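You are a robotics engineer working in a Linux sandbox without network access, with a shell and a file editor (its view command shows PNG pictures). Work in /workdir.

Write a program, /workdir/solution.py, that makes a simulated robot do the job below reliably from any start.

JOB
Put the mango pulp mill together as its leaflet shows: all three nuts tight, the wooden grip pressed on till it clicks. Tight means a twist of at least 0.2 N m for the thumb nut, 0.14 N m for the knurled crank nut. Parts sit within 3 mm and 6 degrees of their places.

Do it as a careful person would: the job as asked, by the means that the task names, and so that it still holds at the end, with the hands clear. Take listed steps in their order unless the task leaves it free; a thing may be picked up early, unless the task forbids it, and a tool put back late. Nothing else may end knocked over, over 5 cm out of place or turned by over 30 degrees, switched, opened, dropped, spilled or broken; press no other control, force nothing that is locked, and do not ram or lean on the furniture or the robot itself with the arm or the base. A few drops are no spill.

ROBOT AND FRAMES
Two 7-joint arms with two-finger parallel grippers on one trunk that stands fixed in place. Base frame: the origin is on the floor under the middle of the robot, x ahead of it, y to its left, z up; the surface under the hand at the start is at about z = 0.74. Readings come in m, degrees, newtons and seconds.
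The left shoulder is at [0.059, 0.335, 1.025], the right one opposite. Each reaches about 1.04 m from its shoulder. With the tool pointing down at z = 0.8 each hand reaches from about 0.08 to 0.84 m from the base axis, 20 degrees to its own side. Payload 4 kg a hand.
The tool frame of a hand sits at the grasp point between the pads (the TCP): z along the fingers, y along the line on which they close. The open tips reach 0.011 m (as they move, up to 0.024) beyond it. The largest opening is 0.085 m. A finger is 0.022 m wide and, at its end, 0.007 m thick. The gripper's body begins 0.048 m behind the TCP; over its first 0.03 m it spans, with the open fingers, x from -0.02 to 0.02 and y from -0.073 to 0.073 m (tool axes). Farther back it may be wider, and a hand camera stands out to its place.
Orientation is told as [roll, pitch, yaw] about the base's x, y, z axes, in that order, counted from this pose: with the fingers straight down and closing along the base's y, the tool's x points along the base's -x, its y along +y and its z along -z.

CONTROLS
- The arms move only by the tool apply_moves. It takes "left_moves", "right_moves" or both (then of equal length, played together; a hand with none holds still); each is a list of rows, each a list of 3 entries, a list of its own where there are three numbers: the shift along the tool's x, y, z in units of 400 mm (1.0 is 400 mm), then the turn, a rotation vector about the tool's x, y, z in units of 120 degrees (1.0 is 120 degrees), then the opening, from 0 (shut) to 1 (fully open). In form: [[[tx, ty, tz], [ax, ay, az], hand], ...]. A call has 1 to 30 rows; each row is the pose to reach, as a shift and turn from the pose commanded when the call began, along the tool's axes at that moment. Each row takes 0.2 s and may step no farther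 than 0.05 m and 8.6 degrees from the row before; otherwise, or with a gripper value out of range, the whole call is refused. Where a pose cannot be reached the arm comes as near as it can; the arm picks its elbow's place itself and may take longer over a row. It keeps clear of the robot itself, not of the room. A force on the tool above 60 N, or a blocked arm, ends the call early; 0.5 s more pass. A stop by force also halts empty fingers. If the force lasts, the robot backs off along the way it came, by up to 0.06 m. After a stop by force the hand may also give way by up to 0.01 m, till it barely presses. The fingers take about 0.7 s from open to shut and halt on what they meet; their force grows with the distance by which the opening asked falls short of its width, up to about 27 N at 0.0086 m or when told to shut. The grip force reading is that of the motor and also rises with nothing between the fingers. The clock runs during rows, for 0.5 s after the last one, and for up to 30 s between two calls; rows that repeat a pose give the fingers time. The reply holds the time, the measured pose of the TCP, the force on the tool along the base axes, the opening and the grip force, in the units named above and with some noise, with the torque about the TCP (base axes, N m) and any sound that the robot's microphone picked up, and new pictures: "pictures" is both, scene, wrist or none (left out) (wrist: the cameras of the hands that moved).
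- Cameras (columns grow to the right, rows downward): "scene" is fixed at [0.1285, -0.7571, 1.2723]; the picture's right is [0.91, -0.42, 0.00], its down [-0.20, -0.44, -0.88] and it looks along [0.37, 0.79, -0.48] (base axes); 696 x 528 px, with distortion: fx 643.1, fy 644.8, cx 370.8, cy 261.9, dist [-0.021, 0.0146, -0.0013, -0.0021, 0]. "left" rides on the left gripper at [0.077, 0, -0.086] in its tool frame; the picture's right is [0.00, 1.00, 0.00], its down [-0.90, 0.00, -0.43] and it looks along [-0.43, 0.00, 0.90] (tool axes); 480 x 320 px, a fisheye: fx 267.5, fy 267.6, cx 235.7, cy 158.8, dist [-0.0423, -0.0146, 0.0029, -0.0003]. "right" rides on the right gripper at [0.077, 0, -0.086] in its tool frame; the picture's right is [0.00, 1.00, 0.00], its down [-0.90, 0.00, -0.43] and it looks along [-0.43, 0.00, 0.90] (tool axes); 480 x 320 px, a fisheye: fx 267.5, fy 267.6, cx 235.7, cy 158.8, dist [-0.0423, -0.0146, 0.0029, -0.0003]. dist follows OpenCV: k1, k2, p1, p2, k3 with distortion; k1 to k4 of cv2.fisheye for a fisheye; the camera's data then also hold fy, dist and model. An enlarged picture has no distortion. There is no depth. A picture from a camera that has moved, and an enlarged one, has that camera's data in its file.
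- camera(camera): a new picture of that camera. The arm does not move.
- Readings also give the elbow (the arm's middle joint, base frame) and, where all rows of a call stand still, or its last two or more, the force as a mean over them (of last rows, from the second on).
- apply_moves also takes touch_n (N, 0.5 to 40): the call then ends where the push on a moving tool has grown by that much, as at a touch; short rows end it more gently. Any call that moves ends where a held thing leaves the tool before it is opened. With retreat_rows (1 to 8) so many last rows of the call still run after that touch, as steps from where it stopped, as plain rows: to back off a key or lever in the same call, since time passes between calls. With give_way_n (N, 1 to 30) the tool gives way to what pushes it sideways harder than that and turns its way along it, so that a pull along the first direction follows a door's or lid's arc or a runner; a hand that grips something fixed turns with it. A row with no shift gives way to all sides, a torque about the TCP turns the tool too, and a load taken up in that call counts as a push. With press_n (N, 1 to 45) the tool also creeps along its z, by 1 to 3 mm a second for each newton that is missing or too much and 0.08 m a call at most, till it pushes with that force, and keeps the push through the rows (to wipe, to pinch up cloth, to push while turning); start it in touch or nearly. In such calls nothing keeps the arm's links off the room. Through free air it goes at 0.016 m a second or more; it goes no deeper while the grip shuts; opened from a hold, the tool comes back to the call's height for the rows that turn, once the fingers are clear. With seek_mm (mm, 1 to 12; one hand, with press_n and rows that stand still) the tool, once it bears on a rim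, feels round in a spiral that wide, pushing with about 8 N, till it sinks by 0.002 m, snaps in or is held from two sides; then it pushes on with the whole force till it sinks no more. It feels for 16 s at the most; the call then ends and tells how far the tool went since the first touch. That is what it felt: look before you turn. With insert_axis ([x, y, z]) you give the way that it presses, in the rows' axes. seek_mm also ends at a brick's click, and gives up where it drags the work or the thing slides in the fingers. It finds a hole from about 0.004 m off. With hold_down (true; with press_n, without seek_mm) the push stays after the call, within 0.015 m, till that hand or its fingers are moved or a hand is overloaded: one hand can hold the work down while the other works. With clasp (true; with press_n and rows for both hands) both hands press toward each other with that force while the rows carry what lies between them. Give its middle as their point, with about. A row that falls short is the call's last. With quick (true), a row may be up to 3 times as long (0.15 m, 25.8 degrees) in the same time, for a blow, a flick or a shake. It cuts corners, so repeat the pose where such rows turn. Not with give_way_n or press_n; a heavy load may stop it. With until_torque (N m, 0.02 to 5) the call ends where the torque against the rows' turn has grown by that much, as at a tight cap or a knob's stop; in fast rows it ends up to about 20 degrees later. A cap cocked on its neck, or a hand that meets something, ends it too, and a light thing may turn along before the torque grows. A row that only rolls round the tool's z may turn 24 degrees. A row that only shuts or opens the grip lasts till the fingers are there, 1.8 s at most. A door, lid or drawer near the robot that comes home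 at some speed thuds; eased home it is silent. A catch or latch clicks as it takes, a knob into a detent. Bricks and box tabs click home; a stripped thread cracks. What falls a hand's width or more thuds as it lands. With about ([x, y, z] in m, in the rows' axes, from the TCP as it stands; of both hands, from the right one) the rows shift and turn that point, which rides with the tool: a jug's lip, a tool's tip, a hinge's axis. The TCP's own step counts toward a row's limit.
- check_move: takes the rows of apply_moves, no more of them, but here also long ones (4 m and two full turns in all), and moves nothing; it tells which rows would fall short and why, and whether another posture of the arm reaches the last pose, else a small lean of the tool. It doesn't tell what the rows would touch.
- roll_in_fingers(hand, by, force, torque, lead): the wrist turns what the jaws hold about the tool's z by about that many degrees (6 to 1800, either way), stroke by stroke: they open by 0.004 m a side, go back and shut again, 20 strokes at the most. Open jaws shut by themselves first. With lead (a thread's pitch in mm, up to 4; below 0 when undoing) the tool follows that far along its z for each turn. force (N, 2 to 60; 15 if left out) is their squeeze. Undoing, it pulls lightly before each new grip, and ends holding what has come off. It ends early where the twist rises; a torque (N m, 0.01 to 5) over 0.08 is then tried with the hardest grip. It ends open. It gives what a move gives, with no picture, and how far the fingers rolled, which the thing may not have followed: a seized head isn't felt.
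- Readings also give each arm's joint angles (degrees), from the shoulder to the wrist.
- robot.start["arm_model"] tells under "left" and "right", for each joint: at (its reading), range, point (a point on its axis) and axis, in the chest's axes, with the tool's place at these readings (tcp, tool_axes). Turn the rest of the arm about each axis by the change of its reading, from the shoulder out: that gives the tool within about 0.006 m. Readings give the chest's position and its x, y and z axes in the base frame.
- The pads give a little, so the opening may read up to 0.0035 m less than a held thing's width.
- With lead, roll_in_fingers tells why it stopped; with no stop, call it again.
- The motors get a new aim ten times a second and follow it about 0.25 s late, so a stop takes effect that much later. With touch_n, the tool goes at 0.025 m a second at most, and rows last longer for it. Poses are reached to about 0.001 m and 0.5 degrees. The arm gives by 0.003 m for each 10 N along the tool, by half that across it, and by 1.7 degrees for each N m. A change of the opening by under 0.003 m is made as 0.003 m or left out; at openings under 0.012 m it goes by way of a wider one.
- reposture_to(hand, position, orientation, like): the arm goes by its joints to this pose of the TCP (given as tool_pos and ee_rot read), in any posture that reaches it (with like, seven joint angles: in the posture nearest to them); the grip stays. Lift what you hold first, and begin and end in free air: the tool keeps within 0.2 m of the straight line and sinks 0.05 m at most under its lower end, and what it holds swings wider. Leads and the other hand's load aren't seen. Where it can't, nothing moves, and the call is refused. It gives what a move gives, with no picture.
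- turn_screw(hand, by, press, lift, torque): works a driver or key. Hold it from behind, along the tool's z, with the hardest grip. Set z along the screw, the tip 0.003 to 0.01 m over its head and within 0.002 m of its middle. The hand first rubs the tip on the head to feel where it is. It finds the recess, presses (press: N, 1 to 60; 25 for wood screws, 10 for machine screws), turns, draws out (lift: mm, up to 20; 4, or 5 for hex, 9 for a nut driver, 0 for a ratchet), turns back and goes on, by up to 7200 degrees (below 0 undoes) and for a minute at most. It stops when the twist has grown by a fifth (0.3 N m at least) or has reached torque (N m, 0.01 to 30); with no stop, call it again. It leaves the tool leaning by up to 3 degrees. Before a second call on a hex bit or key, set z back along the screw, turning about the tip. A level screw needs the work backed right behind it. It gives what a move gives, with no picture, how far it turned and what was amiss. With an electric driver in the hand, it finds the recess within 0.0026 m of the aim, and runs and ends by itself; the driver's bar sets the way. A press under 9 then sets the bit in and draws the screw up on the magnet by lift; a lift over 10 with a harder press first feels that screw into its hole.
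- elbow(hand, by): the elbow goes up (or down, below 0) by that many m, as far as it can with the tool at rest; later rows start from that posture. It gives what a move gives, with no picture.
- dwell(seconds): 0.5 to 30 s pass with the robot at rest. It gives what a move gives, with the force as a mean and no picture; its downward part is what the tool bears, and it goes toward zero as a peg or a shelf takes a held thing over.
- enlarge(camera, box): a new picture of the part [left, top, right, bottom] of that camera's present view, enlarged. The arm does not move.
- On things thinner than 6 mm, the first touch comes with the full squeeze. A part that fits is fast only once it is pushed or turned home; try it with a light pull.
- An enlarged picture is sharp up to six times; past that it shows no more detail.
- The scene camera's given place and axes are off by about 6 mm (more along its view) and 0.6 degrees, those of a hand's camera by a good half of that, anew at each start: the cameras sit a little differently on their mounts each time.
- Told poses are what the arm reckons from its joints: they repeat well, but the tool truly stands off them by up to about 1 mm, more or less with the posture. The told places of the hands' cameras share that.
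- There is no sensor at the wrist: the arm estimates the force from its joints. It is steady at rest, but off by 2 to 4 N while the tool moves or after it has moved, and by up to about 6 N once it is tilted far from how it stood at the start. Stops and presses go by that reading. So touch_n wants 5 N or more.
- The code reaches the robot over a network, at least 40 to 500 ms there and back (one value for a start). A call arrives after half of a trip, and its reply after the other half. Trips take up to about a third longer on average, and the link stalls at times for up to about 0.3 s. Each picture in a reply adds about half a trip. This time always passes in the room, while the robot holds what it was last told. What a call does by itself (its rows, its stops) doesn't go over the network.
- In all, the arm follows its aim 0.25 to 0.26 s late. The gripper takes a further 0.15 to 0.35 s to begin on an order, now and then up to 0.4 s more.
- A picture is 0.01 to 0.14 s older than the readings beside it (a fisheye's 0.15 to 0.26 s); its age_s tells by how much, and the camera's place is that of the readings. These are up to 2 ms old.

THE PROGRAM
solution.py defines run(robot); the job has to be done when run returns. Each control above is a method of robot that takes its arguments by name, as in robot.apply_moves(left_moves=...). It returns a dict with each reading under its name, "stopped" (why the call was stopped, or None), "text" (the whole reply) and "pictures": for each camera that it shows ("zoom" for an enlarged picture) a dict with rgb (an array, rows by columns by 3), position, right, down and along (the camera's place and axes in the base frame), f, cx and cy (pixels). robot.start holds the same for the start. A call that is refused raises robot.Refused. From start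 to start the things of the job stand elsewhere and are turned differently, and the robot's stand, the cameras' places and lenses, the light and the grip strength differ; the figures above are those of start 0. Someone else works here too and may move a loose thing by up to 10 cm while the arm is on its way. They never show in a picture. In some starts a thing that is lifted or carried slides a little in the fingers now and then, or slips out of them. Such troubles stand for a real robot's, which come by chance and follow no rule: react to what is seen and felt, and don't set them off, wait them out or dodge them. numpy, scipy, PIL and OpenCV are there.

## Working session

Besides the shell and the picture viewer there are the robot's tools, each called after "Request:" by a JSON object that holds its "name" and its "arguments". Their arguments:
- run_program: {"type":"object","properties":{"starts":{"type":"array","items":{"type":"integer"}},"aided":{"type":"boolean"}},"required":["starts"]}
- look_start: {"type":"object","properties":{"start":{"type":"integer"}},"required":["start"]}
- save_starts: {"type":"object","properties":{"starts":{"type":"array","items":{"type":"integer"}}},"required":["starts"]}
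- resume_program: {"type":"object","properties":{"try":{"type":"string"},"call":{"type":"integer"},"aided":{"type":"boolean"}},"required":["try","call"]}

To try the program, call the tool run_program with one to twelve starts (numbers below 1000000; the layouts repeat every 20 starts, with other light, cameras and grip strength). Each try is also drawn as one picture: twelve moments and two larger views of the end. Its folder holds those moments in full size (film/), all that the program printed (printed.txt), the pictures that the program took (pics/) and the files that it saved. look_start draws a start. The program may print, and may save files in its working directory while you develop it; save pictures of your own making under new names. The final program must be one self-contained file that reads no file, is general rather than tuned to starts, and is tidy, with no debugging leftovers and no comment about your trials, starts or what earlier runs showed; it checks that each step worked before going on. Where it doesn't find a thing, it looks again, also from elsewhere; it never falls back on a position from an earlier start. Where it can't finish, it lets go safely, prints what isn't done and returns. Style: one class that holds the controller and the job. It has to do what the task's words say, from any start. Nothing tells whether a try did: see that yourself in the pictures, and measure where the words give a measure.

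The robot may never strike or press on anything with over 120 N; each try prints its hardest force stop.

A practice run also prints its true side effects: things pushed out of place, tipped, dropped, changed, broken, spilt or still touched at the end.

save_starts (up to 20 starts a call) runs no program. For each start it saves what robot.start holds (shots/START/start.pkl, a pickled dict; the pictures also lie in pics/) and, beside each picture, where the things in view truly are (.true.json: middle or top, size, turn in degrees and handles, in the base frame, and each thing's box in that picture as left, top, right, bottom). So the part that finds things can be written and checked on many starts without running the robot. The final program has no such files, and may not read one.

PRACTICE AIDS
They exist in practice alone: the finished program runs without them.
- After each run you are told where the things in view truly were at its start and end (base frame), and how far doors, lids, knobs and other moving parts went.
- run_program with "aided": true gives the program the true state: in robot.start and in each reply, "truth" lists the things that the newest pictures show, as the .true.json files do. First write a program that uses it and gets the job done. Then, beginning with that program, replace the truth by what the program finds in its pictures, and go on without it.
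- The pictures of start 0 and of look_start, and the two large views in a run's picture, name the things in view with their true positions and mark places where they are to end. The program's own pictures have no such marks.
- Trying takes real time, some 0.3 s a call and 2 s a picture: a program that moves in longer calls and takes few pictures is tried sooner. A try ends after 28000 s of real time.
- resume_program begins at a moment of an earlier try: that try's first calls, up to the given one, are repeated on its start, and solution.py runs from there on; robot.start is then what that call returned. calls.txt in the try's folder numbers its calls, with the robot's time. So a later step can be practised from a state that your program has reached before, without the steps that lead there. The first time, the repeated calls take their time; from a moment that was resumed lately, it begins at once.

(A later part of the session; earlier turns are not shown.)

```bash
cd /workdir && cat src/a_geom.py; cat dev/refit.py dev/ld.py mont.py dev/y1.py
```

```text
"""Puts the mango pulp mill together as its leaflet shows.

Lengths are in mm and angles in degrees, except where the robot is spoken to.
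Every part is found by fitting the edges of a solid model of it to a hand camera's picture.
"""
import cv2
import numpy as np
from scipy.optimize import least_squares
from scipy.spatial.transform import Rotation

UP = np.array([0.0, 0.0, 1.0])
FINGERS_DOWN = np.diag([-1.0, 1.0, -1.0])


def wrap(angle, period=360.0):
    return (angle + period / 2) % period - period / 2


def unit(v):
    return v / (np.linalg.norm(v, axis=-1, keepdims=True) + 1e-12)


def polar(radius, angle, z=0.0):
    return np.array([radius * np.cos(np.radians(angle)), radius * np.sin(np.radians(angle)), z])


class Pose:
    """A rigid placement: axes R (columns) and origin p."""

    def __init__(self, p=(0, 0, 0), R=None):
        self.p = np.array(p, float)
        self.R = np.eye(3) if R is None else np.array(R, float)

    @staticmethod
    def upright(p, yaw=0.0):
        return Pose(p, Rotation.from_euler('z', yaw, degrees=True).as_matrix())

    @staticmethod
    def tool(p, yaw=0.0, pitch=0.0, roll=0.0):
        """A tool pose, its angles counted as the robot tells them."""
        return Pose(p, Rotation.from_euler('xyz', [roll, pitch, yaw], degrees=True).as_matrix() @ FINGERS_DOWN)

    def __matmul__(self, other):
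        return Pose(self(other.p), self.R @ other.R)

    def __call__(self, points):
        return np.asarray(points, float) @ self.R.T + self.p

    def inv(self):
        return Pose(-self.p @ self.R, self.R.T)

    def shifted(self, by):
        return Pose(self.p + by, self.R)

    def nudged(self, q, pivot=(0, 0, 0)):
        """Shifted by q[:3] along, and turned by q[3:] about, its own axes through pivot."""
        turn = Rotation.from_rotvec(q[3:6], degrees=True).as_matrix()
        return self @ Pose(np.add(q[:3], pivot) - turn @ pivot, turn)

    @property
    def yaw(self):
        """The heading of the y axis less a quarter turn, which serves for tools and parts alike."""
        return np.degrees(np.arctan2(-self.R[0, 1], self.R[1, 1]))

    @property
    def tilt(self):
        return np.degrees(np.arccos(min(1.0, abs(self.R[2, 2]))))


def in_polygon(u, v, polygon):
    inside = np.zeros(u.shape, bool)
    for (u0, v0), (u1, v1) in zip(polygon, np.roll(polygon, -1, 0)):
        if v0 != v1:
            inside ^= ((v0 > v) != (v1 > v)) & (u < u0 + (v - v0) * (u1 - u0) / (v1 - v0))
    return inside


def line_samples(a, b, outward, spacing=1.5, most=20):
    """Rows of point, tangent and outward direction along a straight edge."""
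    a, b = np.asarray(a, float), np.asarray(b, float)
    n = int(np.clip(round(np.linalg.norm(b - a) / spacing), 1, most))
    points = a + ((np.arange(n) + 0.5) / n)[:, None] * (b - a)
    return np.hstack([points, np.tile(np.r_[unit(b - a), unit(np.asarray(outward, float))], (n, 1))])


class Lathe:
    """A solid of revolution about a vertical axis; its (radius, z) profile runs anticlockwise."""

    def __init__(self, profile, at=(0, 0)):
        self.profile = np.array(profile, float)
        self.at = np.array([*at, 0.0])
        reach, heights = self.profile[:, 0].max(), self.profile[:, 1]
        self.low = self.at + [-reach, -reach, heights.min()]
        self.high = self.at + [reach, reach, heights.max()]

    def holds(self, points):
        points = points - self.at
        return in_polygon(np.hypot(points[:, 0], points[:, 1]), points[:, 2], self.profile)

    def edges(self, eye):
        """Samples of the outlines and sharp creases that face the eye."""
        eye = eye - self.at
        step = np.roll(self.profile, -1, 0) - self.profile
        normals = unit(np.c_[step[:, 1], -step[:, 0]])
        rows = []
        for i, (r, z) in enumerate(self.profile):
            if r > 0:
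                angle = np.linspace(0, 2 * np.pi, int(np.clip(r * 4, 20, 72)), endpoint=False)
                radial = np.c_[np.cos(angle), np.sin(angle), 0 * angle]
                points = r * radial + z * UP
                faces = [normals[k, 0] * radial + normals[k, 1] * UP for k in (i - 1, i)]
                front = [((eye - points) * face).sum(1) > 0 for face in faces]
                convex = step[i - 1, 0] * step[i, 1] > step[i - 1, 1] * step[i, 0]
                sharp = normals[i - 1] @ normals[i] < 0.75
                keep = (convex & (front[0] != front[1])) | (sharp & front[0] & front[1])
                rows.append(np.c_[points, np.cross(UP, radial), unit(faces[0] + faces[1])][keep])
            (dr, dz), (nr, nz) = step[i], normals[i]
            if dz > 0.5:
                cosine = (r + dr * (eye[2] - z) / dz) / (np.hypot(*eye[:2]) + 1e-9)
                for side in (-1, 1) if abs(cosine) < 1 else ():
                    radial = polar(1, np.degrees(np.arctan2(eye[1], eye[0]) + side * np.arccos(cosine)))
                    rows.append(line_samples(r * radial + z * UP, (r + dr) * radial + (z + dz) * UP,
                                             nr * radial + nz * UP))
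        rows = np.vstack(rows)
        rows[:, :3] += self.at
        return rows


class Prism:
    """A flat solid between two heights; its outline runs anticlockwise and its holes clockwise."""

    def __init__(self, outline, bottom, top, holes=()):
        self.loops = [np.array(loop, float) for loop in (outline, *holes)]
        self.low = np.r_[self.loops[0].min(0), bottom]
        self.high = np.r_[self.loops[0].max(0), top]

    def holds(self, points):
        return np.logical_xor.reduce([in_polygon(points[:, 0], points[:, 1], loop) for loop in self.loops])

    def edges(self, eye):
        rows = []
        bottom, top = self.low[2], self.high[2]
        for loop in self.loops:
            ahead = np.roll(loop, -1, 0)
            normals = unit(np.c_[(ahead - loop)[:, 1], (loop - ahead)[:, 0], np.zeros(len(loop))])
            front = ((eye[:2] - loop) * normals[:, :2]).sum(1) > 0
            for i, (a, b) in enumerate(zip(loop, ahead)):
                for z, way in ((top, 1), (bottom, -1)):
                    if front[i] or (eye[2] - z) * way > 0:
                        rows.append(line_samples([*a, z], [*b, z], normals[i] + way * UP, most=30))
                if front[i] != front[i - 1] and loop is self.loops[0]:
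                    rows.append(line_samples([*a, bottom], [*a, top], normals[i] + normals[i - 1]))
        return np.vstack(rows)


def box(x0, x1, y0, y1, z0, z1, yaw=0.0):
    corners = Pose.upright((0, 0, 0), yaw)([(x0, y0, 0), (x1, y0, 0), (x1, y1, 0), (x0, y1, 0)])
    return Prism(corners[:, :2], z0, z1)


def hole(x, radius, corners=20, phase=0.0):
    return [polar(radius, phase - 360 * k / corners)[:2] + (x, 0) for k in range(corners)]


def is_hidden(points, eye, bodies):
    """Which points are hidden from the eye by bodies, a list of (solids, pose)."""
    steps = np.r_[np.arange(0.8, 20, 1.2), np.arange(20, 190, 2.5)]
    ahead = points[:, None] + steps[:, None] * unit(eye - points)[:, None]
    clear = steps < np.linalg.norm(eye - points, axis=1)[:, None] - 25
    hidden = np.zeros(len(points), bool)
    for solids, pose in bodies:
        local = pose.inv()(ahead)
        for solid in solids:
            rows, columns = np.nonzero(clear & (local > solid.low).all(2) & (local < solid.high).all(2))
            hidden[rows[solid.holds(local[rows, columns])]] = True
    return hidden


def visible_edges(solids, pose, eye, others=()):
    """Edge samples of solids at pose, in their own frame, that neither they nor others hide."""
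    rows = np.vstack([solid.edges(pose.inv()(eye)) for solid in solids])
    return rows[~is_hidden(pose(rows[:, :3] + 0.35 * rows[:, 6:]), eye, [(solids, pose), *others])]


def tip_reach(opening):
    """How far the fingertips stand beyond the TCP at this opening."""
    return -30.4 + 0.97 * np.sqrt(57.15 ** 2 - (opening / 2 - 5) ** 2)


def gripper_solids(opening):
    tip, half = tip_reach(opening), opening / 2
    solids = [box(-16, 16, -38, 38, -120, -49)]
    for side in (-1, 1):
        for x, y0, y1, z0, z1 in ((12, -0.6, 9, tip - 38, tip + 0.8), (9, 6, 15, tip - 38, tip - 6),
                                  (15, 1, 24, tip - 50, tip - 36), (21, 2, 40, -120, tip - 50)):
            solids.append(box(-x, x, *sorted((side * (half + y0), side * (half + y1))), z0, z1))
    return solids


def clearance(tool, opening, points):
    """The least gap between the hand, with its camera and wrist, and some points."""
    local = tool.inv()(points)
    solids = gripper_solids(opening) + [box(-58, 98, -25, 25, -300, -64), box(-45, 45, -45, 45, -300, -85)]
    return min(np.linalg.norm(local - np.clip(local, solid.low, solid.high), axis=1).min() for solid in solids)


def outline_points(bodies, eye):
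    return np.vstack([pose(solid.edges(pose.inv()(eye))[:, :3]) for solids, pose in bodies for solid in solids])


def gripper_outline(opening):
    """Edge samples of the open pads and the palm as the hand's own camera sees them, in the tool frame."""
    tip, rows = tip_reach(opening), []
    for s in (-1, 1):
        y = s * opening / 2
        for a, b, outward, spacing in (((-11, y, tip - 33), (-11, y, tip - 6), (-1, 0, 0), 1.7),
                                       ((-6, y, tip), (6, y, tip), UP, 1.5),
                                       ((9.86, y + s * 1.3, tip - 2), (9.86, y + s * 5.2, tip - 2), UP, 0.5),
                                       ((14.29, s * 8.3, -50.44), (14.29, s * 13.5, -50.44), UP, 0.5),
                                       ((14.29, s * 1.3, -52.08), (14.29, s * 6.2, -50.74), UP, 0.5),
                                       ((14.29, s * 14.43, -51), (14.29, s * 14.43, -52.3), (0, s, 0), 0.2)):
            rows.append(line_samples(a, b, outward, spacing))
    return np.vstack(rows)


class View:
    """An undistorted picture, the pose of the camera that took it, and the gripper that shows in it."""

    def __init__(self, picture, camera, tool, opening):
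        self.rgb = picture['rgb'].astype(np.float32)
        self.f, self.centre = picture['f'], np.array([picture['cx'], picture['cy']])
        self.camera, self.tool = camera, tool
        self.gripper = (gripper_solids(opening), tool)
        self.smooth = {}

    def project(self, points):
        v = (points - self.camera.p) @ self.camera.R
        return v[..., :2] / np.maximum(v[..., 2:], 1) * self.f + self.centre

    def on_plane(self, pixels, z):
        rays = np.concatenate([(pixels - self.centre) / self.f, np.ones_like(pixels[..., :1])], -1) @ self.camera.R.T
        return self.camera.p + rays * (z - self.camera.p[2]) / np.minimum(rays[..., 2:], -0.05)

    def along_sight(self, point, rise):
        """The shift that raises a point by rise and leaves it at its pixel."""
        sight = point - self.camera.p
        return sight * rise / sight[2]

    def shows(self, pixels, margin=3):
        return (pixels > margin).all(-1) & (pixels < np.array(self.rgb.shape[1::-1]) - 1 - margin).all(-1)

    def scale(self, point):
        """Pixels for each mm at this point."""
        return self.f / max(20.0, (point - self.camera.p) @ self.camera.R[:, 2])

    def colours(self, pixels, blur=0.8):
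        if blur not in self.smooth:
            self.smooth[blur] = cv2.GaussianBlur(self.rgb, (0, 0), blur)
        flat = pixels.reshape(-1, 2).astype(np.float32)
        padded = np.resize(flat, (len(flat) // 1024 + 1, 1024, 2)) if len(flat) else np.zeros((1, 1, 2), np.float32)
        found = cv2.remap(self.smooth[blur], padded, None, cv2.INTER_LINEAR, borderMode=cv2.BORDER_REPLICATE)
        return found.reshape(-1, 3)[:len(flat)].reshape(*pixels.shape[:-1], 3)

    def lay(self, rows, pose):
        """Pixels of edge samples, and the edges' outward normals there."""
        pixels = self.project(pose(rows[:, :3]))
        along = unit(self.project(pose(rows[:, :3] + 0.1 * rows[:, 3:6])) - pixels)
        normals = np.c_[-along[:, 1], along[:, 0]]
        outward = self.project(pose(rows[:, :3] + 0.1 * rows[:, 6:])) - pixels
        return pixels, normals * np.where((outward * normals).sum(1) < 0, -1, 1)[:, None]

    def contrast(self, pixels, normals, gap):
        """How clearly an edge runs across normals at these pixels, from 0 to 1."""
        blur = round(max(0.8, gap * 0.6), 1)
        across = np.c_[-normals[..., 1], normals[..., 0]]
        a, b, c, d = (self.colours(pixels + gap * way, blur) for way in (normals, -normals, across, -across))
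        step = np.abs(a - b).mean(-1) - 0.7 * np.abs(c - d).mean(-1)
        return np.tanh(np.maximum(step, 0) / (0.1 * (a + b).mean(-1) + 3)) * self.shows(pixels)

    def nearest_edges(self, pixels, normals, reach):
        """Offsets along normals of the likeliest edge within reach of each pixel, and its weight."""
        offsets = np.arange(-np.ceil(reach) - 1, np.ceil(reach) + 1.1, 0.5)
        along = np.c_[-normals[:, 1], normals[:, 0]]
        line = pixels[:, None] + offsets[:, None] * normals[:, None]
        profile = np.mean([self.colours(line + k * along[:, None]) for k in (-1.5, 0, 1.5)], 0)
        slope = np.linalg.norm(profile[:, 2:] - profile[:, :-2], axis=2)
        slope /= 0.02 * profile.mean((1, 2))[:, None] + 1.2
        before, here, after = slope[:, :-2], slope[:, 1:-1], slope[:, 2:]
        offsets = offsets[2:-2]
        merit = (here >= before) * (here > after) * (here > 1) * here ** 0.7 * np.exp(-(offsets / reach) ** 2)
        rows, best = np.arange(len(pixels)), merit.argmax(1)
        a, b, c = before[rows, best], here[rows, best], after[rows, best]
        found = offsets[best] + 0.25 * (a - c) / np.minimum(a - 2 * b + c, -1e-6)
        weight = (merit[rows, best] > 0) * np.minimum(1, b / 4) * self.shows(pixels)
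        return np.clip(found, -reach - 1, reach + 1), weight


class Fit:
    """A fitted pose; support is the share of the model's visible edges that the picture bears out."""

    def __init__(self, pose, support, count):
        self.pose, self.support, self.count = pose, support, count


def edge_score(view, solids, pose, others=()):
    """How clearly the edges of solids at pose show in the view, within about a mm."""
    rows = visible_edges(solids, pose, view.camera.p, [view.gripper, *others])
    return view.contrast(*view.lay(rows, pose), max(1.2, view.scale(pose.p))).sum() / (len(rows) + 1)


def slide_search(view, solids, pose, span, others=(), axes=(0, 1), turns=(0.0,)):
    """The pose within span along its own axes, and turned by one of turns, whose edges match best."""
    scale = view.scale(pose.p)
    step = max(span / 14, 1.2 / scale)
    ticks = np.arange(-np.floor(span / step), np.floor(span / step) + 1) * step
    shifts = np.zeros((len(ticks) ** len(axes), 3))
    shifts[:, axes] = np.stack(np.meshgrid(*[ticks] * len(axes)), -1).reshape(-1, len(axes))
    best = (-1.0, pose)
    for turn in turns:
        turned = pose.nudged([0, 0, 0, 0, 0, turn])
        rows = visible_edges(solids, turned, view.camera.p, [view.gripper, *others])
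        rows = rows[view.shows(view.project(turned(rows[:, :3])))]
        if len(rows) < 8:
            continue
        rows = rows[::len(rows) // 160 + 1]
        normals = np.tile(view.lay(rows, turned)[1], (len(shifts), 1))
        pixels = view.project(turned(rows[:, :3]) + (shifts @ pose.R.T)[:, None]).reshape(-1, 2)
        score = view.contrast(pixels, normals, max(1.2, 0.6 * step * scale)).reshape(len(shifts), -1).mean(1)
        if score.max() > best[0]:
            best = (score.max(), turned.shifted(pose.R @ shifts[score.argmax()]))
    return best[1]


def fit_edges(views, solids, pose, spread, others=(), pivot=(0, 0, 0), reaches=(1.6, 1.0, 0.6, 0.4), prior=None):
    """Fits solids to the edges in views, starting from pose.

    spread tells how far each of the three shifts and three turns may differ from prior; 0 fixes it.
    """
    prior = prior or pose
    free = np.array(spread) > 0
    stiffness = 4 / np.array(spread, float)[free] ** 2
    offset = prior.inv() @ pose
    q = np.r_[offset(pivot) - pivot, Rotation.from_matrix(offset.R).as_rotvec(degrees=True)]

    def misses(values):
        at = prior.nudged(values, pivot)
        return np.concatenate([((view.project(at(points)) - found) * normals).sum(1) / tolerance
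                               for view, points, found, normals, tolerance in matches])

    for reach in reaches:
        matches, weights = [], np.zeros(0)
        for view in views:
            rows = visible_edges(solids, pose, view.camera.p, [view.gripper, *others])
            rows = rows[view.shows(view.project(pose(rows[:, :3])))]
            if len(rows):
                pixels, normals = view.lay(rows, pose)
                width = max(2.0, reach * view.scale(pose(rows[:, :3].mean(0))))
                offsets, weight = view.nearest_edges(pixels, normals, width)
                matches.append((view, rows[:, :3], pixels + offsets[:, None] * normals, normals, 0.35 * width))
                weights = np.r_[weights, weight]
        if not matches:
            return Fit(pose, 0.0, 0)
        miss = misses(q)
        slopes = np.array([(misses(q + 0.01 * way) - miss) / 0.01 for way in np.eye(6)])[free]
        for _ in range(8):
            pulls = slopes * weights / (1 + miss ** 2)
            step = -np.linalg.solve(pulls @ slopes.T + np.diag(stiffness), pulls @ miss + stiffness * q[free])
            q[free] += step
            miss = miss + step @ slopes
        pose = prior.nudged(q, pivot)
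    return Fit(pose, np.mean((np.abs(miss) < 1.8) & (weights > 0.25)), len(miss))
import sys,pickle,glob
exec(open('/workdir/dev/ld.py').read())
NAMED={p.name:p.solids for p in [STAND]+PARTS}; NAMED['stud']=STUD_END
def load(f):
    d=pickle.load(open(f,'rb'))
    vs=[View(dict(rgb=cv2.imdecode(v[0],1),f=v[1],cx=v[2][0],cy=v[2][1]),Pose(v[3],v[4]),Pose(v[5],v[6]),v[7]) for v in d['views']]
    return vs[0],NAMED[d['name']],Pose(*d['start']),Pose(*d['pose']),[(NAMED[n],Pose(p,R)) for n,p,R in d['others']],d
def wide(f):
    v=pickle.load(open(f.replace('.jpg','.pkl'),'rb'))
    return View(dict(rgb=cv2.imread(f)[:,:,::-1],f=v[0],cx=v[1][0],cy=v[1][1]),Pose(v[2],v[3]),Pose(v[4],v[5]),v[6]),v[7]
def ps(P):
    e=Rotation.from_matrix(P.R if P.R[2,2]>0 else P.R@FINGERS_DOWN).as_euler('xyz',degrees=True)
    return '(%.1f %.1f %.1f | %.1f %.1f %.1f)'%(*P.p,*e)
import sys,pickle
exec(open('/workdir/src/a_geom.py').read()); exec(open('/workdir/src/b_parts.py').read())
FC=np.load('/workdir/dev/fcal.npy')
def view0(f,ci=None):
    d=pickle.load(open(f,'rb')); C=np.array([d['right'],d['down'],d['along']]).T; u,_,v=np.linalg.svd(C)
    cal=FC[ci if ci is not None else {'left':0,'right':3}[d['hand']]]
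    cam=Pose(np.array(d['position'])*1e3,u@v).nudged(np.r_[cal[:3]*1e3,np.degrees(cal[3:])])
    return View(d,cam,Pose(d['tool'][0]*1e3,d['tool'][1]),85)
def overlay(v,items,k=1,gam=.8,crop=None,others=()):
    im=cv2.resize((255*(v.rgb/255)**gam).astype(np.uint8),None,fx=k,fy=k,interpolation=cv2.INTER_CUBIC); allp=[]
    for n,(sol,pose) in enumerate(items):
        rows=visible_edges(sol,pose,v.camera.p,[v.gripper,*others,*[it for m,it in enumerate(items) if m!=n]])
        for u in (v.project(pose(rows[:,:3]))+.5)*k-.5:
            cv2.circle(im,tuple(int(round(a*16)) for a in u),14,[(255,0,255),(0,255,255),(255,255,0)][n%3],-1,cv2.LINE_AA,4); allp.append(u)
    if crop:
        a=np.array(allp); lo=np.maximum(a.min(0)-crop,0).astype(int); hi=(a.max(0)+crop).astype(int); im=im[lo[1]:hi[1],lo[0]:hi[0]]
    return im
def tile(ims,cols,out):
    rows=[]
    for k in range(0,len(ims),cols):
        h=max(i.shape[0] for i in ims[k:k+cols])
        rows.append(np.hstack([np.pad(i,((0,h-i.shape[0]),(0,2),(0,0))) for i in ims[k:k+cols]]))
    w=max(r.shape[1] for r in rows); cv2.imwrite(out,np.vstack([np.pad(r,((0,2),(0,w-r.shape[1]),(0,0))) for r in rows])[:,:,::-1])
import sys
from PIL import Image
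def mont(files,out,cols,scale=1):
    ims=[Image.open(f).convert('RGB') if isinstance(f,str) else Image.fromarray(f) for f in files]
    ims=[i.resize((int(i.width*scale),int(i.height*scale)),Image.LANCZOS) for i in ims]
    w=max(i.width for i in ims);h=max(i.height for i in ims)
    rows=(len(ims)+cols-1)//cols
    M=Image.new('RGB',(w*cols,h*rows))
    for k,i in enumerate(ims): M.paste(i,((k%cols)*w,(k//cols)*h))
    M.save(out)
if __name__=='__main__':
    mont(sys.argv[4:],sys.argv[1],int(sys.argv[2]),float(sys.argv[3]))
def _cp(self):
    rel(self,'before')
    for F in (25,35,45):
        self.play(RIGHT,[self.tool(RIGHT)]*6,press_n=F,hold_down=True)
        self.sweep(RIGHT,self.stand.p,-4,press_n=F); rel(self,f'pressed {F}')
MillJob.centre_play=_cp
```

```bash
cd /workdir && for s in 3 4 9; do echo "=== $s"; awk '/^MOUNT_CRANK_NUT/{c++} c==1' runs/017_start$s/log.txt | head -62 | cut -c1-260; done
```

```text
=== 3
MOUNT_CRANK_NUT
TAKE crank nut
  #219 t792 r apply  (455.1 -374.3 995.2 | 0.0 -0.5 -42.7) F [-1.1, 0.8, 0.6] Mz -0.16 w 42.3 j7 135
  #220 t794 r apply  (449.2 -387.0 993.3 | 0.1 0.0 -35.0) F [-3.8, 0.4, 0.5] Mz -0.1 w 42.3 j7 144
  #221 t796 r apply  (449.1 -387.4 805.8 | 0.1 0.0 -35.1) F [-1.7, 0.3, 1.0] Mz -0.12 w 42.3 j7 133
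  FIT101 sleeve (443.8 -385.6 744.0 | 0.0 0.0 0.0) d [0.18, -0.27, 0.04] sup 0.35 n 141
  FIT102 crank nut (450.6 -388.9 743.1 | 0.0 0.0 0.0) d [0.44, -0.08, -0.87] sup 0.93 n 83
  FIT103 grip (446.3 -381.4 743.9 | 0.0 0.0 0.0) d [0.16, -0.11, -0.09] sup 0.32 n 112
  FIT104 crank nut (450.1 -388.6 744.0 | 0.0 0.0 0.0) d [-0.02, 0.02, 0.0] sup 0.84 n 83
  #223 t800 r apply  (450.2 -388.8 791.3 | 0.1 0.0 -35.1) F [-2.1, 0.7, -1.4] Mz -0.02 w 42.3 j7 132
  #224 t802 r apply {'touch_n': 9} (449.9 -388.3 771.0 | 0.1 0.0 -35.1) F [-4.7, -1.3, -0.2] Mz -0.14 w 42.3 j7 131
  #225 t804 r apply  (450.2 -388.3 771.1 | -0.5 0.2 -34.7) F [-1.8, -1.5, -1.0] Mz -0.14 w 21.9 j7 131
  #226 t806 r apply  (448.9 -388.7 996.9 | -0.5 0.2 -34.7) F [-3.4, 0.4, -1.6] Mz -0.01 w 21.9 j7 144
  #227 t809 r apply  (599.0 -28.5 997.5 | -0.4 0.1 -59.9) F [-2.4, -1.0, -1.0] Mz -0.07 w 21.9 j7 83
  #228 t811 r apply  (597.1 -28.4 989.7 | -0.3 0.1 -60.4) F [-2.2, -0.8, 0.8] Mz 0.0 w 21.9 j7 82
  FIT105 stand (598.1 -31.6 740.0 | 0.0 0.0 109.7) d [-0.08, -0.68, 0.0] sup 0.58 n 71
SEE_HELD right
  FIT106 crank nut (597.0 -28.3 962.6 | 0.1 -0.2 -25.7) d [-0.02, 0.32, -0.02] sup 0.63 n 52
  FIT107 crank nut (598.0 -30.2 960.3 | -1.3 -0.7 -25.7) d [0.94, -1.63, -2.26] sup 0.92 n 53
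  HELD crank nut (-2.1 0.0 29.4 | 1.1 -1.0 -34.7) world (598.0 -30.2 960.3 | -1.3 -0.7 -25.7)
  TRUE knurled crank nut [0.597, -0.028, 0.971] yaw -110.0 tilt 0 [0.962, 0.979]
  FIT108 stud (598.1 -34.2 939.9 | 0.0 0.0 109.7) d [0.13, -0.84, 0.0] sup 0.78 n 18
  #232 t814 r apply  (597.9 -32.9 992.5 | 0.2 1.7 -59.9) F [-1.8, -0.1, -1.0] Mz -0.02 w 21.9 j7 84
  #233 t816 r apply  (596.9 -33.6 971.9 | 0.6 1.3 -59.9) F [-2.6, 0.0, 0.1] Mz -0.08 w 21.9 j7 83
  #234 t818 r apply  (597.0 -33.6 971.8 | 0.1 1.6 -59.9) F [-3.0, 1.1, -0.9] Mz -0.04 w 21.9 j7 83
LOWER right
  #235 t821 r apply {'touch_n': 7} (597.9 -33.0 966.4 | 0.1 1.6 -59.9) F [-2.3, 0.3, 0.2] Mz -0.07 w 21.9 j7 83 stopped in row 9 (right hand): TOUCH
  END True [0.66, 0.17, 2.1]
  #236 t827 l apply  (399.8 339.6 1069.5 | 0.1 -0.2 -145.0) F [-0.8, 0.0, 0.6] Mz 0.01 w 30.3 j7 -35
  #237 t831 l apply  (400.0 340.3 1070.3 | 0.0 0.2 -57.4) F [0.1, 1.3, 0.5] Mz 0.03 w 30.3 j7 -122
  #238 t834 l apply  (491.4 135.1 1060.2 | 0.3 -75.1 -57.4) F [1.8, -0.8, 2.3] Mz -0.02 w 30.3 j7 -24
  #239 t836 l apply  (523.0 84.8 948.7 | 0.3 -75.1 -57.4) F [2.3, 0.9, 1.2] Mz -0.16 w 30.3 j7 4
  #240 t839 l apply  (547.6 46.1 949.9 | 0.4 -75.1 -57.9) F [1.8, -0.1, 0.9] Mz 0.06 w 30.3 j7 2
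  #241 t841 l apply {'touch_n': 8} (561.5 25.3 948.4 | -1.2 -74.7 -56.0) F [2.1, -0.3, 2.2] Mz -0.12 w 30.3 j7 1
  #242 t843 l apply  (561.6 25.6 948.6 | -1.1 -74.7 -56.0) F [2.0, -0.2, 2.3] Mz -0.11 w 10.5 j7 1
SCREW crank nut
  #243 t844 r apply  (597.3 -33.2 966.5 | 0.1 1.6 -59.9) F [-2.5, 1.4, 0.6] Mz -0.16 w 30.0 j7 83
  #244 t846 r apply  (598.1 -34.1 964.4 | 0.0 0.1 -59.9) F [-2.3, -1.3, 0.4] Mz -0.14 w 30.0 j7 83
  #245 t849 r roll_ {'lead': 1.0, 'torque': 0.25, 'by': 1100.0} (597.9 -34.1 964.3 | 0.4 -0.2 -59.9) F [-2.7, -1.0, -0.8] Mz -0.19 w 0.0 j7 82 fingers rolled: 0.0 strokes: 0 stopped: the jaws are shut, and hold nothing
!!! screw Lost the crank nut came off its stud
  TRUE pulp mill stand [0.598, -0.035, 0.832] yaw 111.0 tilt 0 [0.74, 0.924]
  TRUE pulp cup [0.598, -0.035, 0.783] yaw -65.0 tilt 0 [0.754, 0.812]
  TRUE mill hopper [0.598, -0.034, 0.854] yaw -66.0 tilt 0 [0.819, 0.889]
  TRUE sieve disc [0.598, -0.034, 0.858] yaw -67.0 tilt 0 [0.85, 0.867]
  TRUE mill paddle [0.595, -0.043, 0.896] yaw -117.0 tilt 0 [0.853, 0.939]
  TRUE shaft sleeve [0.598, -0.034, 0.892] yaw -98.0 tilt 0 [0.881, 0.904]
  TRUE mill bridge [0.598, -0.034, 0.909] yaw 110.0 tilt 0 [0.905, 0.913]
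  TRUE mill crank [0.585, -0.013, 0.933] yaw 123.0 tilt 8 [0.913, 0.952]
  TRUE thumb nut [0.627, -0.109, 0.922] yaw -116.0 tilt 0 [0.913, 0.931]
  TRUE thumb nut [0.57, 0.04, 0.922] yaw -113.0 tilt 0 [0.913, 0.931]
  TRUE knurled crank nut [0.574, -0.008, 0.934] yaw -163.0 tilt 168 [0.923, 0.945]
  TRUE crank grip [0.512, -0.397, 0.761] yaw -84.0 tilt 0 [0.744, 0.778]
  TRUE pulp mill leaflet [0.847, -0.066, 0.873] yaw -79.0 tilt 0 [0.74, 1.005]
  TRUE mill bowl tray [0.532, 0.254, 0.747] yaw -96.0 tilt 0 [0.74, 0.754]
  TRUE mill crank tray [0.537, -0.309, 0.754] yaw -84.0 tilt 0 [0.74, 0.768]
  #248 t853 l apply  (561.6 25.7 948.6 | -1.1 -74.7 -56.0) F [2.1, -0.1, 2.4] Mz -0.13 w 30.3 j7 1
  #249 t855 l apply  (517.7 93.5 949.2 | 0.6 -75.0 -57.7) F [3.0, 0.4, 0.5] Mz -0.17 w 30.3 j7 4
  #250 t857 l apply  (490.6 135.5 1059.4 | 0.6 -75.0 -58.1) F [2.5, 0.1, 1.5] Mz -0.17 w 30.3 j7 -24
  #251 t860 l apply  (399.8 340.3 1069.4 | -0.3 -0.1 -57.1) F [1.2, 1.3, 2.0] Mz -0.09 w 30.3 j7 -123
=== 4
MOUNT_CRANK_NUT
TAKE crank nut
  #211 t706 r apply  (388.7 -391.1 994.2 | 0.2 -0.1 -53.4) F [1.0, 2.5, 0.2] Mz -0.09 w 42.4 j7 136
  #212 t708 r apply  (376.7 -420.7 994.0 | 0.0 -0.2 -35.2) F [-0.2, 0.1, 0.8] Mz -0.1 w 42.4 j7 159
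  #213 t711 r apply  (375.8 -419.6 805.7 | -0.2 0.1 -35.2) F [1.6, 0.7, 0.2] Mz -0.05 w 42.4 j7 151
  FIT100 sleeve (370.3 -418.3 744.0 | 0.0 0.0 0.0) d [-0.25, -0.0, -0.05] sup 0.34 n 143
  FIT101 crank nut (376.6 -421.5 742.9 | 0.0 0.0 0.0) d [0.52, -0.25, -1.08] sup 0.93 n 83
  FIT102 grip (373.0 -414.0 743.5 | 0.0 0.0 0.0) d [-0.14, 0.22, -0.46] sup 0.30 n 110
  FIT103 crank nut (376.0 -421.1 744.0 | 0.0 0.0 0.0) d [-0.08, 0.05, 0.0] sup 0.88 n 83
  #215 t713 r apply  (375.9 -421.4 790.5 | -0.2 0.1 -34.8) F [0.6, 2.2, -1.2] Mz -0.18 w 42.4 j7 151
  #216 t715 r apply {'touch_n': 9} (376.1 -421.3 771.2 | 0.2 0.1 -35.0) F [-0.2, 1.8, -0.3] Mz -0.15 w 42.4 j7 150
  #217 t717 r apply  (376.4 -421.5 771.6 | 0.2 0.1 -35.0) F [1.3, 1.7, -1.4] Mz -0.27 w 21.6 j7 150
  #218 t719 r apply  (375.3 -420.7 996.9 | 0.2 0.1 -35.0) F [-0.2, 0.9, -0.7] Mz -0.07 w 21.6 j7 160
  #219 t722 r apply  (508.0 -79.0 996.1 | 0.3 0.1 -59.9) F [1.2, 0.6, -0.7] Mz -0.04 w 21.6 j7 83
  #220 t723 r apply  (507.9 -80.9 990.3 | 0.4 0.1 -59.9) F [0.4, 1.1, -1.6] Mz -0.07 w 21.6 j7 83
  FIT104 stand (508.0 -80.9 740.0 | 0.0 0.0 98.1) d [0.17, 0.21, 0.0] sup 0.85 n 82
SEE_HELD right
  FIT105 crank nut (507.8 -80.4 962.7 | 0.2 -0.1 -24.9) d [0.04, -0.09, -0.02] sup 0.72 n 50
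  FIT106 crank nut (508.8 -82.1 960.7 | -1.0 -1.3 -24.9) d [0.98, -1.72, -2.01] sup 0.94 n 51
  HELD crank nut (-1.5 -0.0 29.6 | 1.4 -1.1 -35.0) world (508.8 -82.1 960.7 | -1.0 -1.3 -24.9)
  TRUE knurled crank nut [0.508, -0.081, 0.971] yaw -123.0 tilt 0 [0.963, 0.979]
  FIT107 stud (507.8 -79.8 939.9 | 0.0 0.0 98.1) d [0.1, 0.05, 0.0] sup 0.85 n 47
  #224 t726 r apply  (507.0 -79.1 972.0 | 0.5 1.6 -60.3) F [2.3, 1.4, -0.2] Mz 0.02 w 21.6 j7 83
LOWER right
  #225 t729 r apply {'touch_n': 7} (507.7 -78.9 966.7 | 0.5 1.6 -60.3) F [-0.1, 0.9, 0.9] Mz -0.14 w 21.6 j7 83 stopped in row 9 (right hand): TOUCH
  END True [0.4, 0.46, 2.16]
  #226 t735 l apply  (400.3 340.3 1069.7 | 0.0 0.1 -145.3) F [0.8, 1.5, -3.0] Mz -0.05 w 28.3 j7 -33
  #227 t738 l apply  (400.3 340.3 1070.1 | -0.1 -0.1 -72.8) F [-1.7, -0.7, -2.9] Mz 0.0 w 28.3 j7 -105
  #228 t741 l apply  (449.3 107.9 1059.4 | -0.0 -74.8 -73.0) F [-0.3, 4.0, -0.7] Mz 0.1 w 28.3 j7 -30
  #229 t742 l apply  (467.3 50.7 949.0 | 0.0 -74.9 -72.5) F [-1.1, 2.8, -1.1] Mz 0.32 w 28.3 j7 -6
  #230 t744 l apply  (480.2 8.9 949.4 | 0.1 -74.8 -72.6) F [-1.7, 1.8, -0.7] Mz 0.39 w 28.3 j7 -7
  #231 t746 l apply {'touch_n': 8} (488.3 -16.1 949.2 | -0.3 -75.5 -72.6) F [-0.1, 3.1, -1.4] Mz 0.16 w 28.3 j7 -7
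  #232 t748 l apply  (488.0 -16.3 949.3 | -0.3 -75.5 -72.6) F [-0.3, 2.8, -1.2] Mz 0.19 w 10.3 j7 -7
SCREW crank nut
  #233 t749 r apply  (507.3 -79.0 966.6 | 0.5 1.6 -59.8) F [-0.1, 1.1, -0.8] Mz -0.2 w 30.0 j7 83
  #234 t751 r apply  (508.4 -79.7 964.7 | 0.0 0.0 -59.8) F [0.6, 2.0, 2.4] Mz -0.13 w 30.0 j7 82
  #235 t753 r roll_ {'lead': 1.0, 'torque': 0.25, 'by': 1100.0} (508.4 -79.7 964.7 | 0.0 0.0 -59.8) F [0.4, 1.8, 2.3] Mz -0.11 w 0.0 j7 82 fingers rolled: 0.0 strokes: 0 stopped: the jaws are shut, and hold nothing
!!! screw Lost the crank nut came off its stud
  TRUE pulp mill stand [0.508, -0.082, 0.832] yaw -82.0 tilt 0 [0.74, 0.924]
  TRUE pulp cup [0.507, -0.082, 0.783] yaw -69.0 tilt 0 [0.754, 0.812]
  TRUE mill hopper [0.509, -0.081, 0.854] yaw -71.0 tilt 0 [0.819, 0.889]
  TRUE sieve disc [0.508, -0.082, 0.858] yaw -69.0 tilt 0 [0.85, 0.867]
  TRUE mill paddle [0.517, -0.083, 0.896] yaw -13.0 tilt 0 [0.853, 0.939]
  TRUE shaft sleeve [0.508, -0.081, 0.892] yaw -114.0 tilt 0 [0.881, 0.904]
  TRUE mill bridge [0.509, -0.082, 0.909] yaw 98.0 tilt 0 [0.905, 0.913]
  TRUE mill crank [0.501, -0.056, 0.932] yaw 107.0 tilt 8 [0.913, 0.952]
  TRUE thumb nut [0.52, -0.161, 0.922] yaw -129.0 tilt 0 [0.913, 0.931]
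  TRUE thumb nut [0.497, -0.003, 0.922] yaw -129.0 tilt 0 [0.913, 0.931]
  TRUE knurled crank nut [0.504, -0.047, 0.934] yaw 127.0 tilt 168 [0.923, 0.945]
  TRUE crank grip [0.434, -0.445, 0.761] yaw -98.0 tilt 0 [0.744, 0.778]
  TRUE mill bowl tray [0.495, 0.18, 0.747] yaw -87.0 tilt 0 [0.74, 0.754]
  TRUE pulp mill leaflet [0.79, -0.035, 0.873] yaw -84.0 tilt 0 [0.74, 1.005]
  TRUE mill crank tray [0.481, -0.366, 0.754] yaw -98.0 tilt 0 [0.74, 0.768]
  #238 t757 l apply  (488.0 -16.3 949.4 | -0.3 -75.5 -72.6) F [-0.2, 2.9, -1.3] Mz 0.17 w 30.4 j7 -7
  #239 t759 l apply  (463.7 60.6 949.1 | 0.1 -74.8 -72.7) F [-1.5, 2.2, -1.5] Mz 0.24 w 30.4 j7 -6
  #240 t760 l apply  (448.4 109.1 1060.0 | 0.1 -75.0 -72.7) F [-1.7, 2.4, -4.4] Mz 0.3 w 30.4 j7 -30
  #241 t764 l apply  (401.4 339.6 1070.0 | 0.2 -0.3 -73.0) F [-0.4, -0.6, -2.9] Mz 0.02 w 30.4 j7 -105
=== 9
MOUNT_CRANK_NUT
TAKE crank nut
  #226 t743 r apply  (459.7 -330.2 994.6 | -0.1 0.0 -51.3) F [1.0, 1.0, -0.5] Mz -0.17 w 42.5 j7 122
  #227 t745 r apply  (454.4 -360.4 994.0 | -0.1 0.3 -35.1) F [0.6, 0.3, -0.8] Mz -0.02 w 42.5 j7 142
  #228 t747 r apply  (454.8 -359.0 805.6 | 0.2 0.0 -34.7) F [-0.2, 1.1, -1.7] Mz -0.04 w 42.5 j7 132
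  FIT103 sleeve (451.6 -356.1 744.6 | 0.0 0.0 0.0) d [-0.38, 0.39, 0.58] sup 0.26 n 142
  FIT104 crank nut (454.6 -359.4 743.5 | 0.0 0.0 0.0) d [0.12, 0.03, -0.5] sup 0.95 n 83
  FIT105 grip (451.3 -352.7 743.4 | 0.0 0.0 0.0) d [-0.16, 0.23, -0.56] sup 0.23 n 111
  FIT106 crank nut (454.3 -359.3 744.0 | 0.0 0.0 0.0) d [-0.0, -0.01, 0.0] sup 0.93 n 83
  #230 t750 r apply  (454.2 -359.5 790.3 | 0.2 0.1 -35.2) F [-0.6, 0.8, -0.4] Mz 0.02 w 42.5 j7 130
  #231 t752 r apply {'touch_n': 9} (453.9 -359.5 772.2 | -0.3 0.0 -35.2) F [-1.7, 0.2, 0.4] Mz 0.14 w 42.5 j7 129
  #232 t753 r apply  (454.3 -359.6 772.2 | -0.3 0.0 -34.8) F [-1.4, -0.4, -0.1] Mz 0.04 w 22.0 j7 129
  #233 t756 r apply  (453.1 -359.0 998.0 | -0.3 0.0 -34.9) F [-0.3, 0.3, -0.2] Mz -0.04 w 22.0 j7 141
  #234 t758 r apply  (519.5 10.2 996.1 | -0.1 -0.1 -60.1) F [0.0, 0.6, 0.7] Mz 0.02 w 22.0 j7 74
  #235 t760 r apply  (519.3 10.1 991.8 | 0.0 -0.1 -60.0) F [0.3, 1.3, 0.9] Mz 0.05 w 22.0 j7 74
  FIT107 stand (518.7 9.2 740.0 | 0.0 0.0 51.1) d [-0.07, 0.01, 0.0] sup 0.81 n 206
SEE_HELD right
  FIT108 crank nut (519.5 9.9 963.6 | 0.2 -0.3 -25.2) d [0.27, -0.24, -0.01] sup 0.77 n 53
  FIT109 crank nut (520.1 8.9 962.4 | -0.9 -1.7 -25.2) d [0.88, -1.28, -1.16] sup 0.94 n 53
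  HELD crank nut (-1.4 0.1 29.4 | 0.8 -1.7 -34.8) world (520.1 8.9 962.4 | -0.9 -1.7 -25.2)
  TRUE knurled crank nut [0.519, 0.011, 0.972] yaw -109.0 tilt 0 [0.964, 0.981]
  FIT110 stud (519.0 9.3 939.9 | 0.0 0.0 51.1) d [0.07, 0.06, 0.0] sup 0.92 n 52
  #239 t763 r apply  (518.5 10.1 971.4 | -0.5 1.9 -60.1) F [-0.7, -0.9, -0.7] Mz 0.15 w 22.0 j7 75
LOWER right
  #240 t766 r apply {'touch_n': 7} (518.8 10.2 966.6 | -0.5 1.9 -60.1) F [0.7, -1.0, 1.4] Mz 0.06 w 22.0 j7 75 stopped in row 8 (right hand): TOUCH
  #241 t768 r apply {'touch_n': 7} (519.0 10.2 966.6 | -0.2 1.9 -60.1) F [0.6, -1.1, 1.4] Mz 0.04 w 22.0 j7 75 stopped in row 6 (right hand): TOUCH
  #242 t785 r apply {'press_n': 8, 'seek_mm': 3} (519.6 7.6 962.3 | 0.2 1.7 -59.8) F [-1.4, 6.6, 7.4] Mz -0.03 w 22.0 j7 75 the right tool went since the first touch: [0.0007, -0.0026, -0.0042]
  #243 t786 r apply {'touch_n': 7} (519.6 7.8 962.3 | 0.0 1.6 -60.0) F [-0.8, 1.5, 0.6] Mz -0.02 w 22.0 j7 75 stopped in row 6 (right hand): TOUCH
  END True [0.77, -1.93, -1.99]
  #244 t793 l apply  (399.8 340.1 1070.3 | 0.1 0.0 -145.0) F [1.2, -0.9, -1.2] Mz 0.06 w 30.2 j7 -33
  #245 t796 l apply  (400.5 339.9 1070.0 | 0.3 0.0 -71.5) F [2.1, -1.2, -1.8] Mz 0.0 w 30.2 j7 -106
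  #246 t799 l apply  (454.8 196.9 1059.8 | -0.9 -75.0 -70.5) F [0.2, 2.4, -2.2] Mz 0.07 w 30.2 j7 -31
  #247 t800 l apply  (475.1 139.7 948.8 | 0.3 -75.0 -71.9) F [-0.1, 1.5, -2.7] Mz 0.1 w 30.2 j7 -10
  #248 t802 l apply  (489.0 98.4 948.8 | 0.2 -74.9 -71.8) F [-0.5, 2.0, -2.7] Mz 0.26 w 30.2 j7 -11
  #249 t804 l apply {'touch_n': 8} (497.3 73.3 949.1 | 0.3 -74.9 -71.9) F [-0.7, 3.0, -1.5] Mz 0.29 w 30.2 j7 -12
  #250 t806 l apply  (497.3 73.6 949.4 | -0.7 -75.1 -70.6) F [-0.7, 2.0, -1.8] Mz 0.31 w 10.4 j7 -11
SCREW crank nut
  #251 t808 r apply  (519.9 7.4 962.1 | -0.0 1.7 -60.0) F [-0.7, 1.1, 0.1] Mz 0.02 w 29.5 j7 75
  #252 t809 r apply  (519.3 7.7 960.5 | 0.3 0.1 -60.0) F [-0.8, 0.3, -0.2] Mz -0.03 w 29.9 j7 74
  #253 t810 r apply  (520.4 7.1 960.4 | -0.2 -0.1 -60.0) F [-0.7, -0.1, -0.1] Mz 0.02 w 29.9 j7 74
  #254 t874 r roll_ {'lead': 1.0, 'torque': 0.25, 'by': 1100.0} (517.2 10.2 958.7 | -0.5 0.0 39.5) F [0.9, 1.0, -0.2] Mz -0.13 w 32.8 j7 -163 fingers rolled: 980.0 strokes: 6
  #255 t875 r apply  (519.4 7.5 957.8 | 0.0 0.2 39.5) F [0.3, 1.2, -0.1] Mz 0.04 w 32.8 j7 -162
  #256 t946 r roll_ {'lead': 1.0, 'torque': 0.25, 'by': 1100.0} (518.3 9.4 956.3 | -0.5 -0.4 39.4) F [0.5, 0.2, -0.7] Mz -0.05 w 33.5 j7 -163 fingers rolled: 900.0 strokes: 6
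  #257 t948 r apply  (519.9 7.0 956.6 | 0.2 0.3 39.5) F [0.1, 0.8, -0.8] Mz -0.09 w 33.5 j7 -162
  #258 t1004 r roll_ {'lead': 1.0, 'torque': 0.25, 'by': 1020.0} (517.7 8.4 956.7 | -0.5 -0.2 117.5) F [-1.2, 0.1, -0.2] Mz 0.02 w 33.1 j7 -93 fingers rolled: 321.0 strokes: 6 stopped: the twist at the wrist rose to the torque asked for
  #259 t1006 l apply  (497.3 73.6 949.4 | -0.7 -75.1 -70.6) F [0.1, 2.0, -1.9] Mz 0.22 w 30.2 j7 -11
  #260 t1008 l apply  (471.5 150.4 948.4 | -0.5 -75.0 -71.1) F [0.3, 0.9, -2.8] Mz -0.01 w 30.2 j7 -10
  #261 t1010 l apply  (455.3 196.6 1060.4 | -0.3 -74.9 -71.2) F [0.1, 0.7, -2.5] Mz 0.07 w 30.2 j7 -31
  #262 t1013 l apply  (399.6 339.2 1070.6 | 0.4 0.0 -71.5) F [1.8, -1.3, -0.7] Mz 0.04 w 30.2 j7 -106
LEAVE crank nut
  #263 t1015 r apply  (517.4 8.0 1007.2 | -0.5 -0.2 117.5) F [-0.3, 0.2, 0.3] Mz -0.06 w 33.1 j7 -93
  FIT111 crank nut (517.0 10.3 928.5 | -1.3 0.5 51.1) d [0.04, 0.02, -0.54] sup 0.90 n 83
SEAT crank nut (0.0 0.0 189.0 | -1.3 0.5 -0.0) stand (518.7 9.2 740.0 | 0.0 0.0 51.1) lett 3.99
  TRUE pulp mill stand [0.518, 0.01, 0.832] yaw 51.0 tilt 0 [0.74, 0.924]
  TRUE mill paddle [0.526, 0.007, 0.896] yaw -25.0 tilt 1 [0.853, 0.939]
  TRUE mill crank [0.51, 0.034, 0.935] yaw 107.0 tilt 1 [0.919, 0.95]
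  TRUE knurled crank nut [0.517, 0.01, 0.937] yaw -173.0 tilt 1 [0.929, 0.946]
  TRUE crank grip [0.515, -0.367, 0.761] yaw -83.0 tilt 0 [0.744, 0.778]
  TRUE mill crank tray [0.54, -0.278, 0.754] yaw -83.0 tilt 0 [0.74, 0.768]
STATE 265 10
ATTEMPT
MOUNT_GRIP
```

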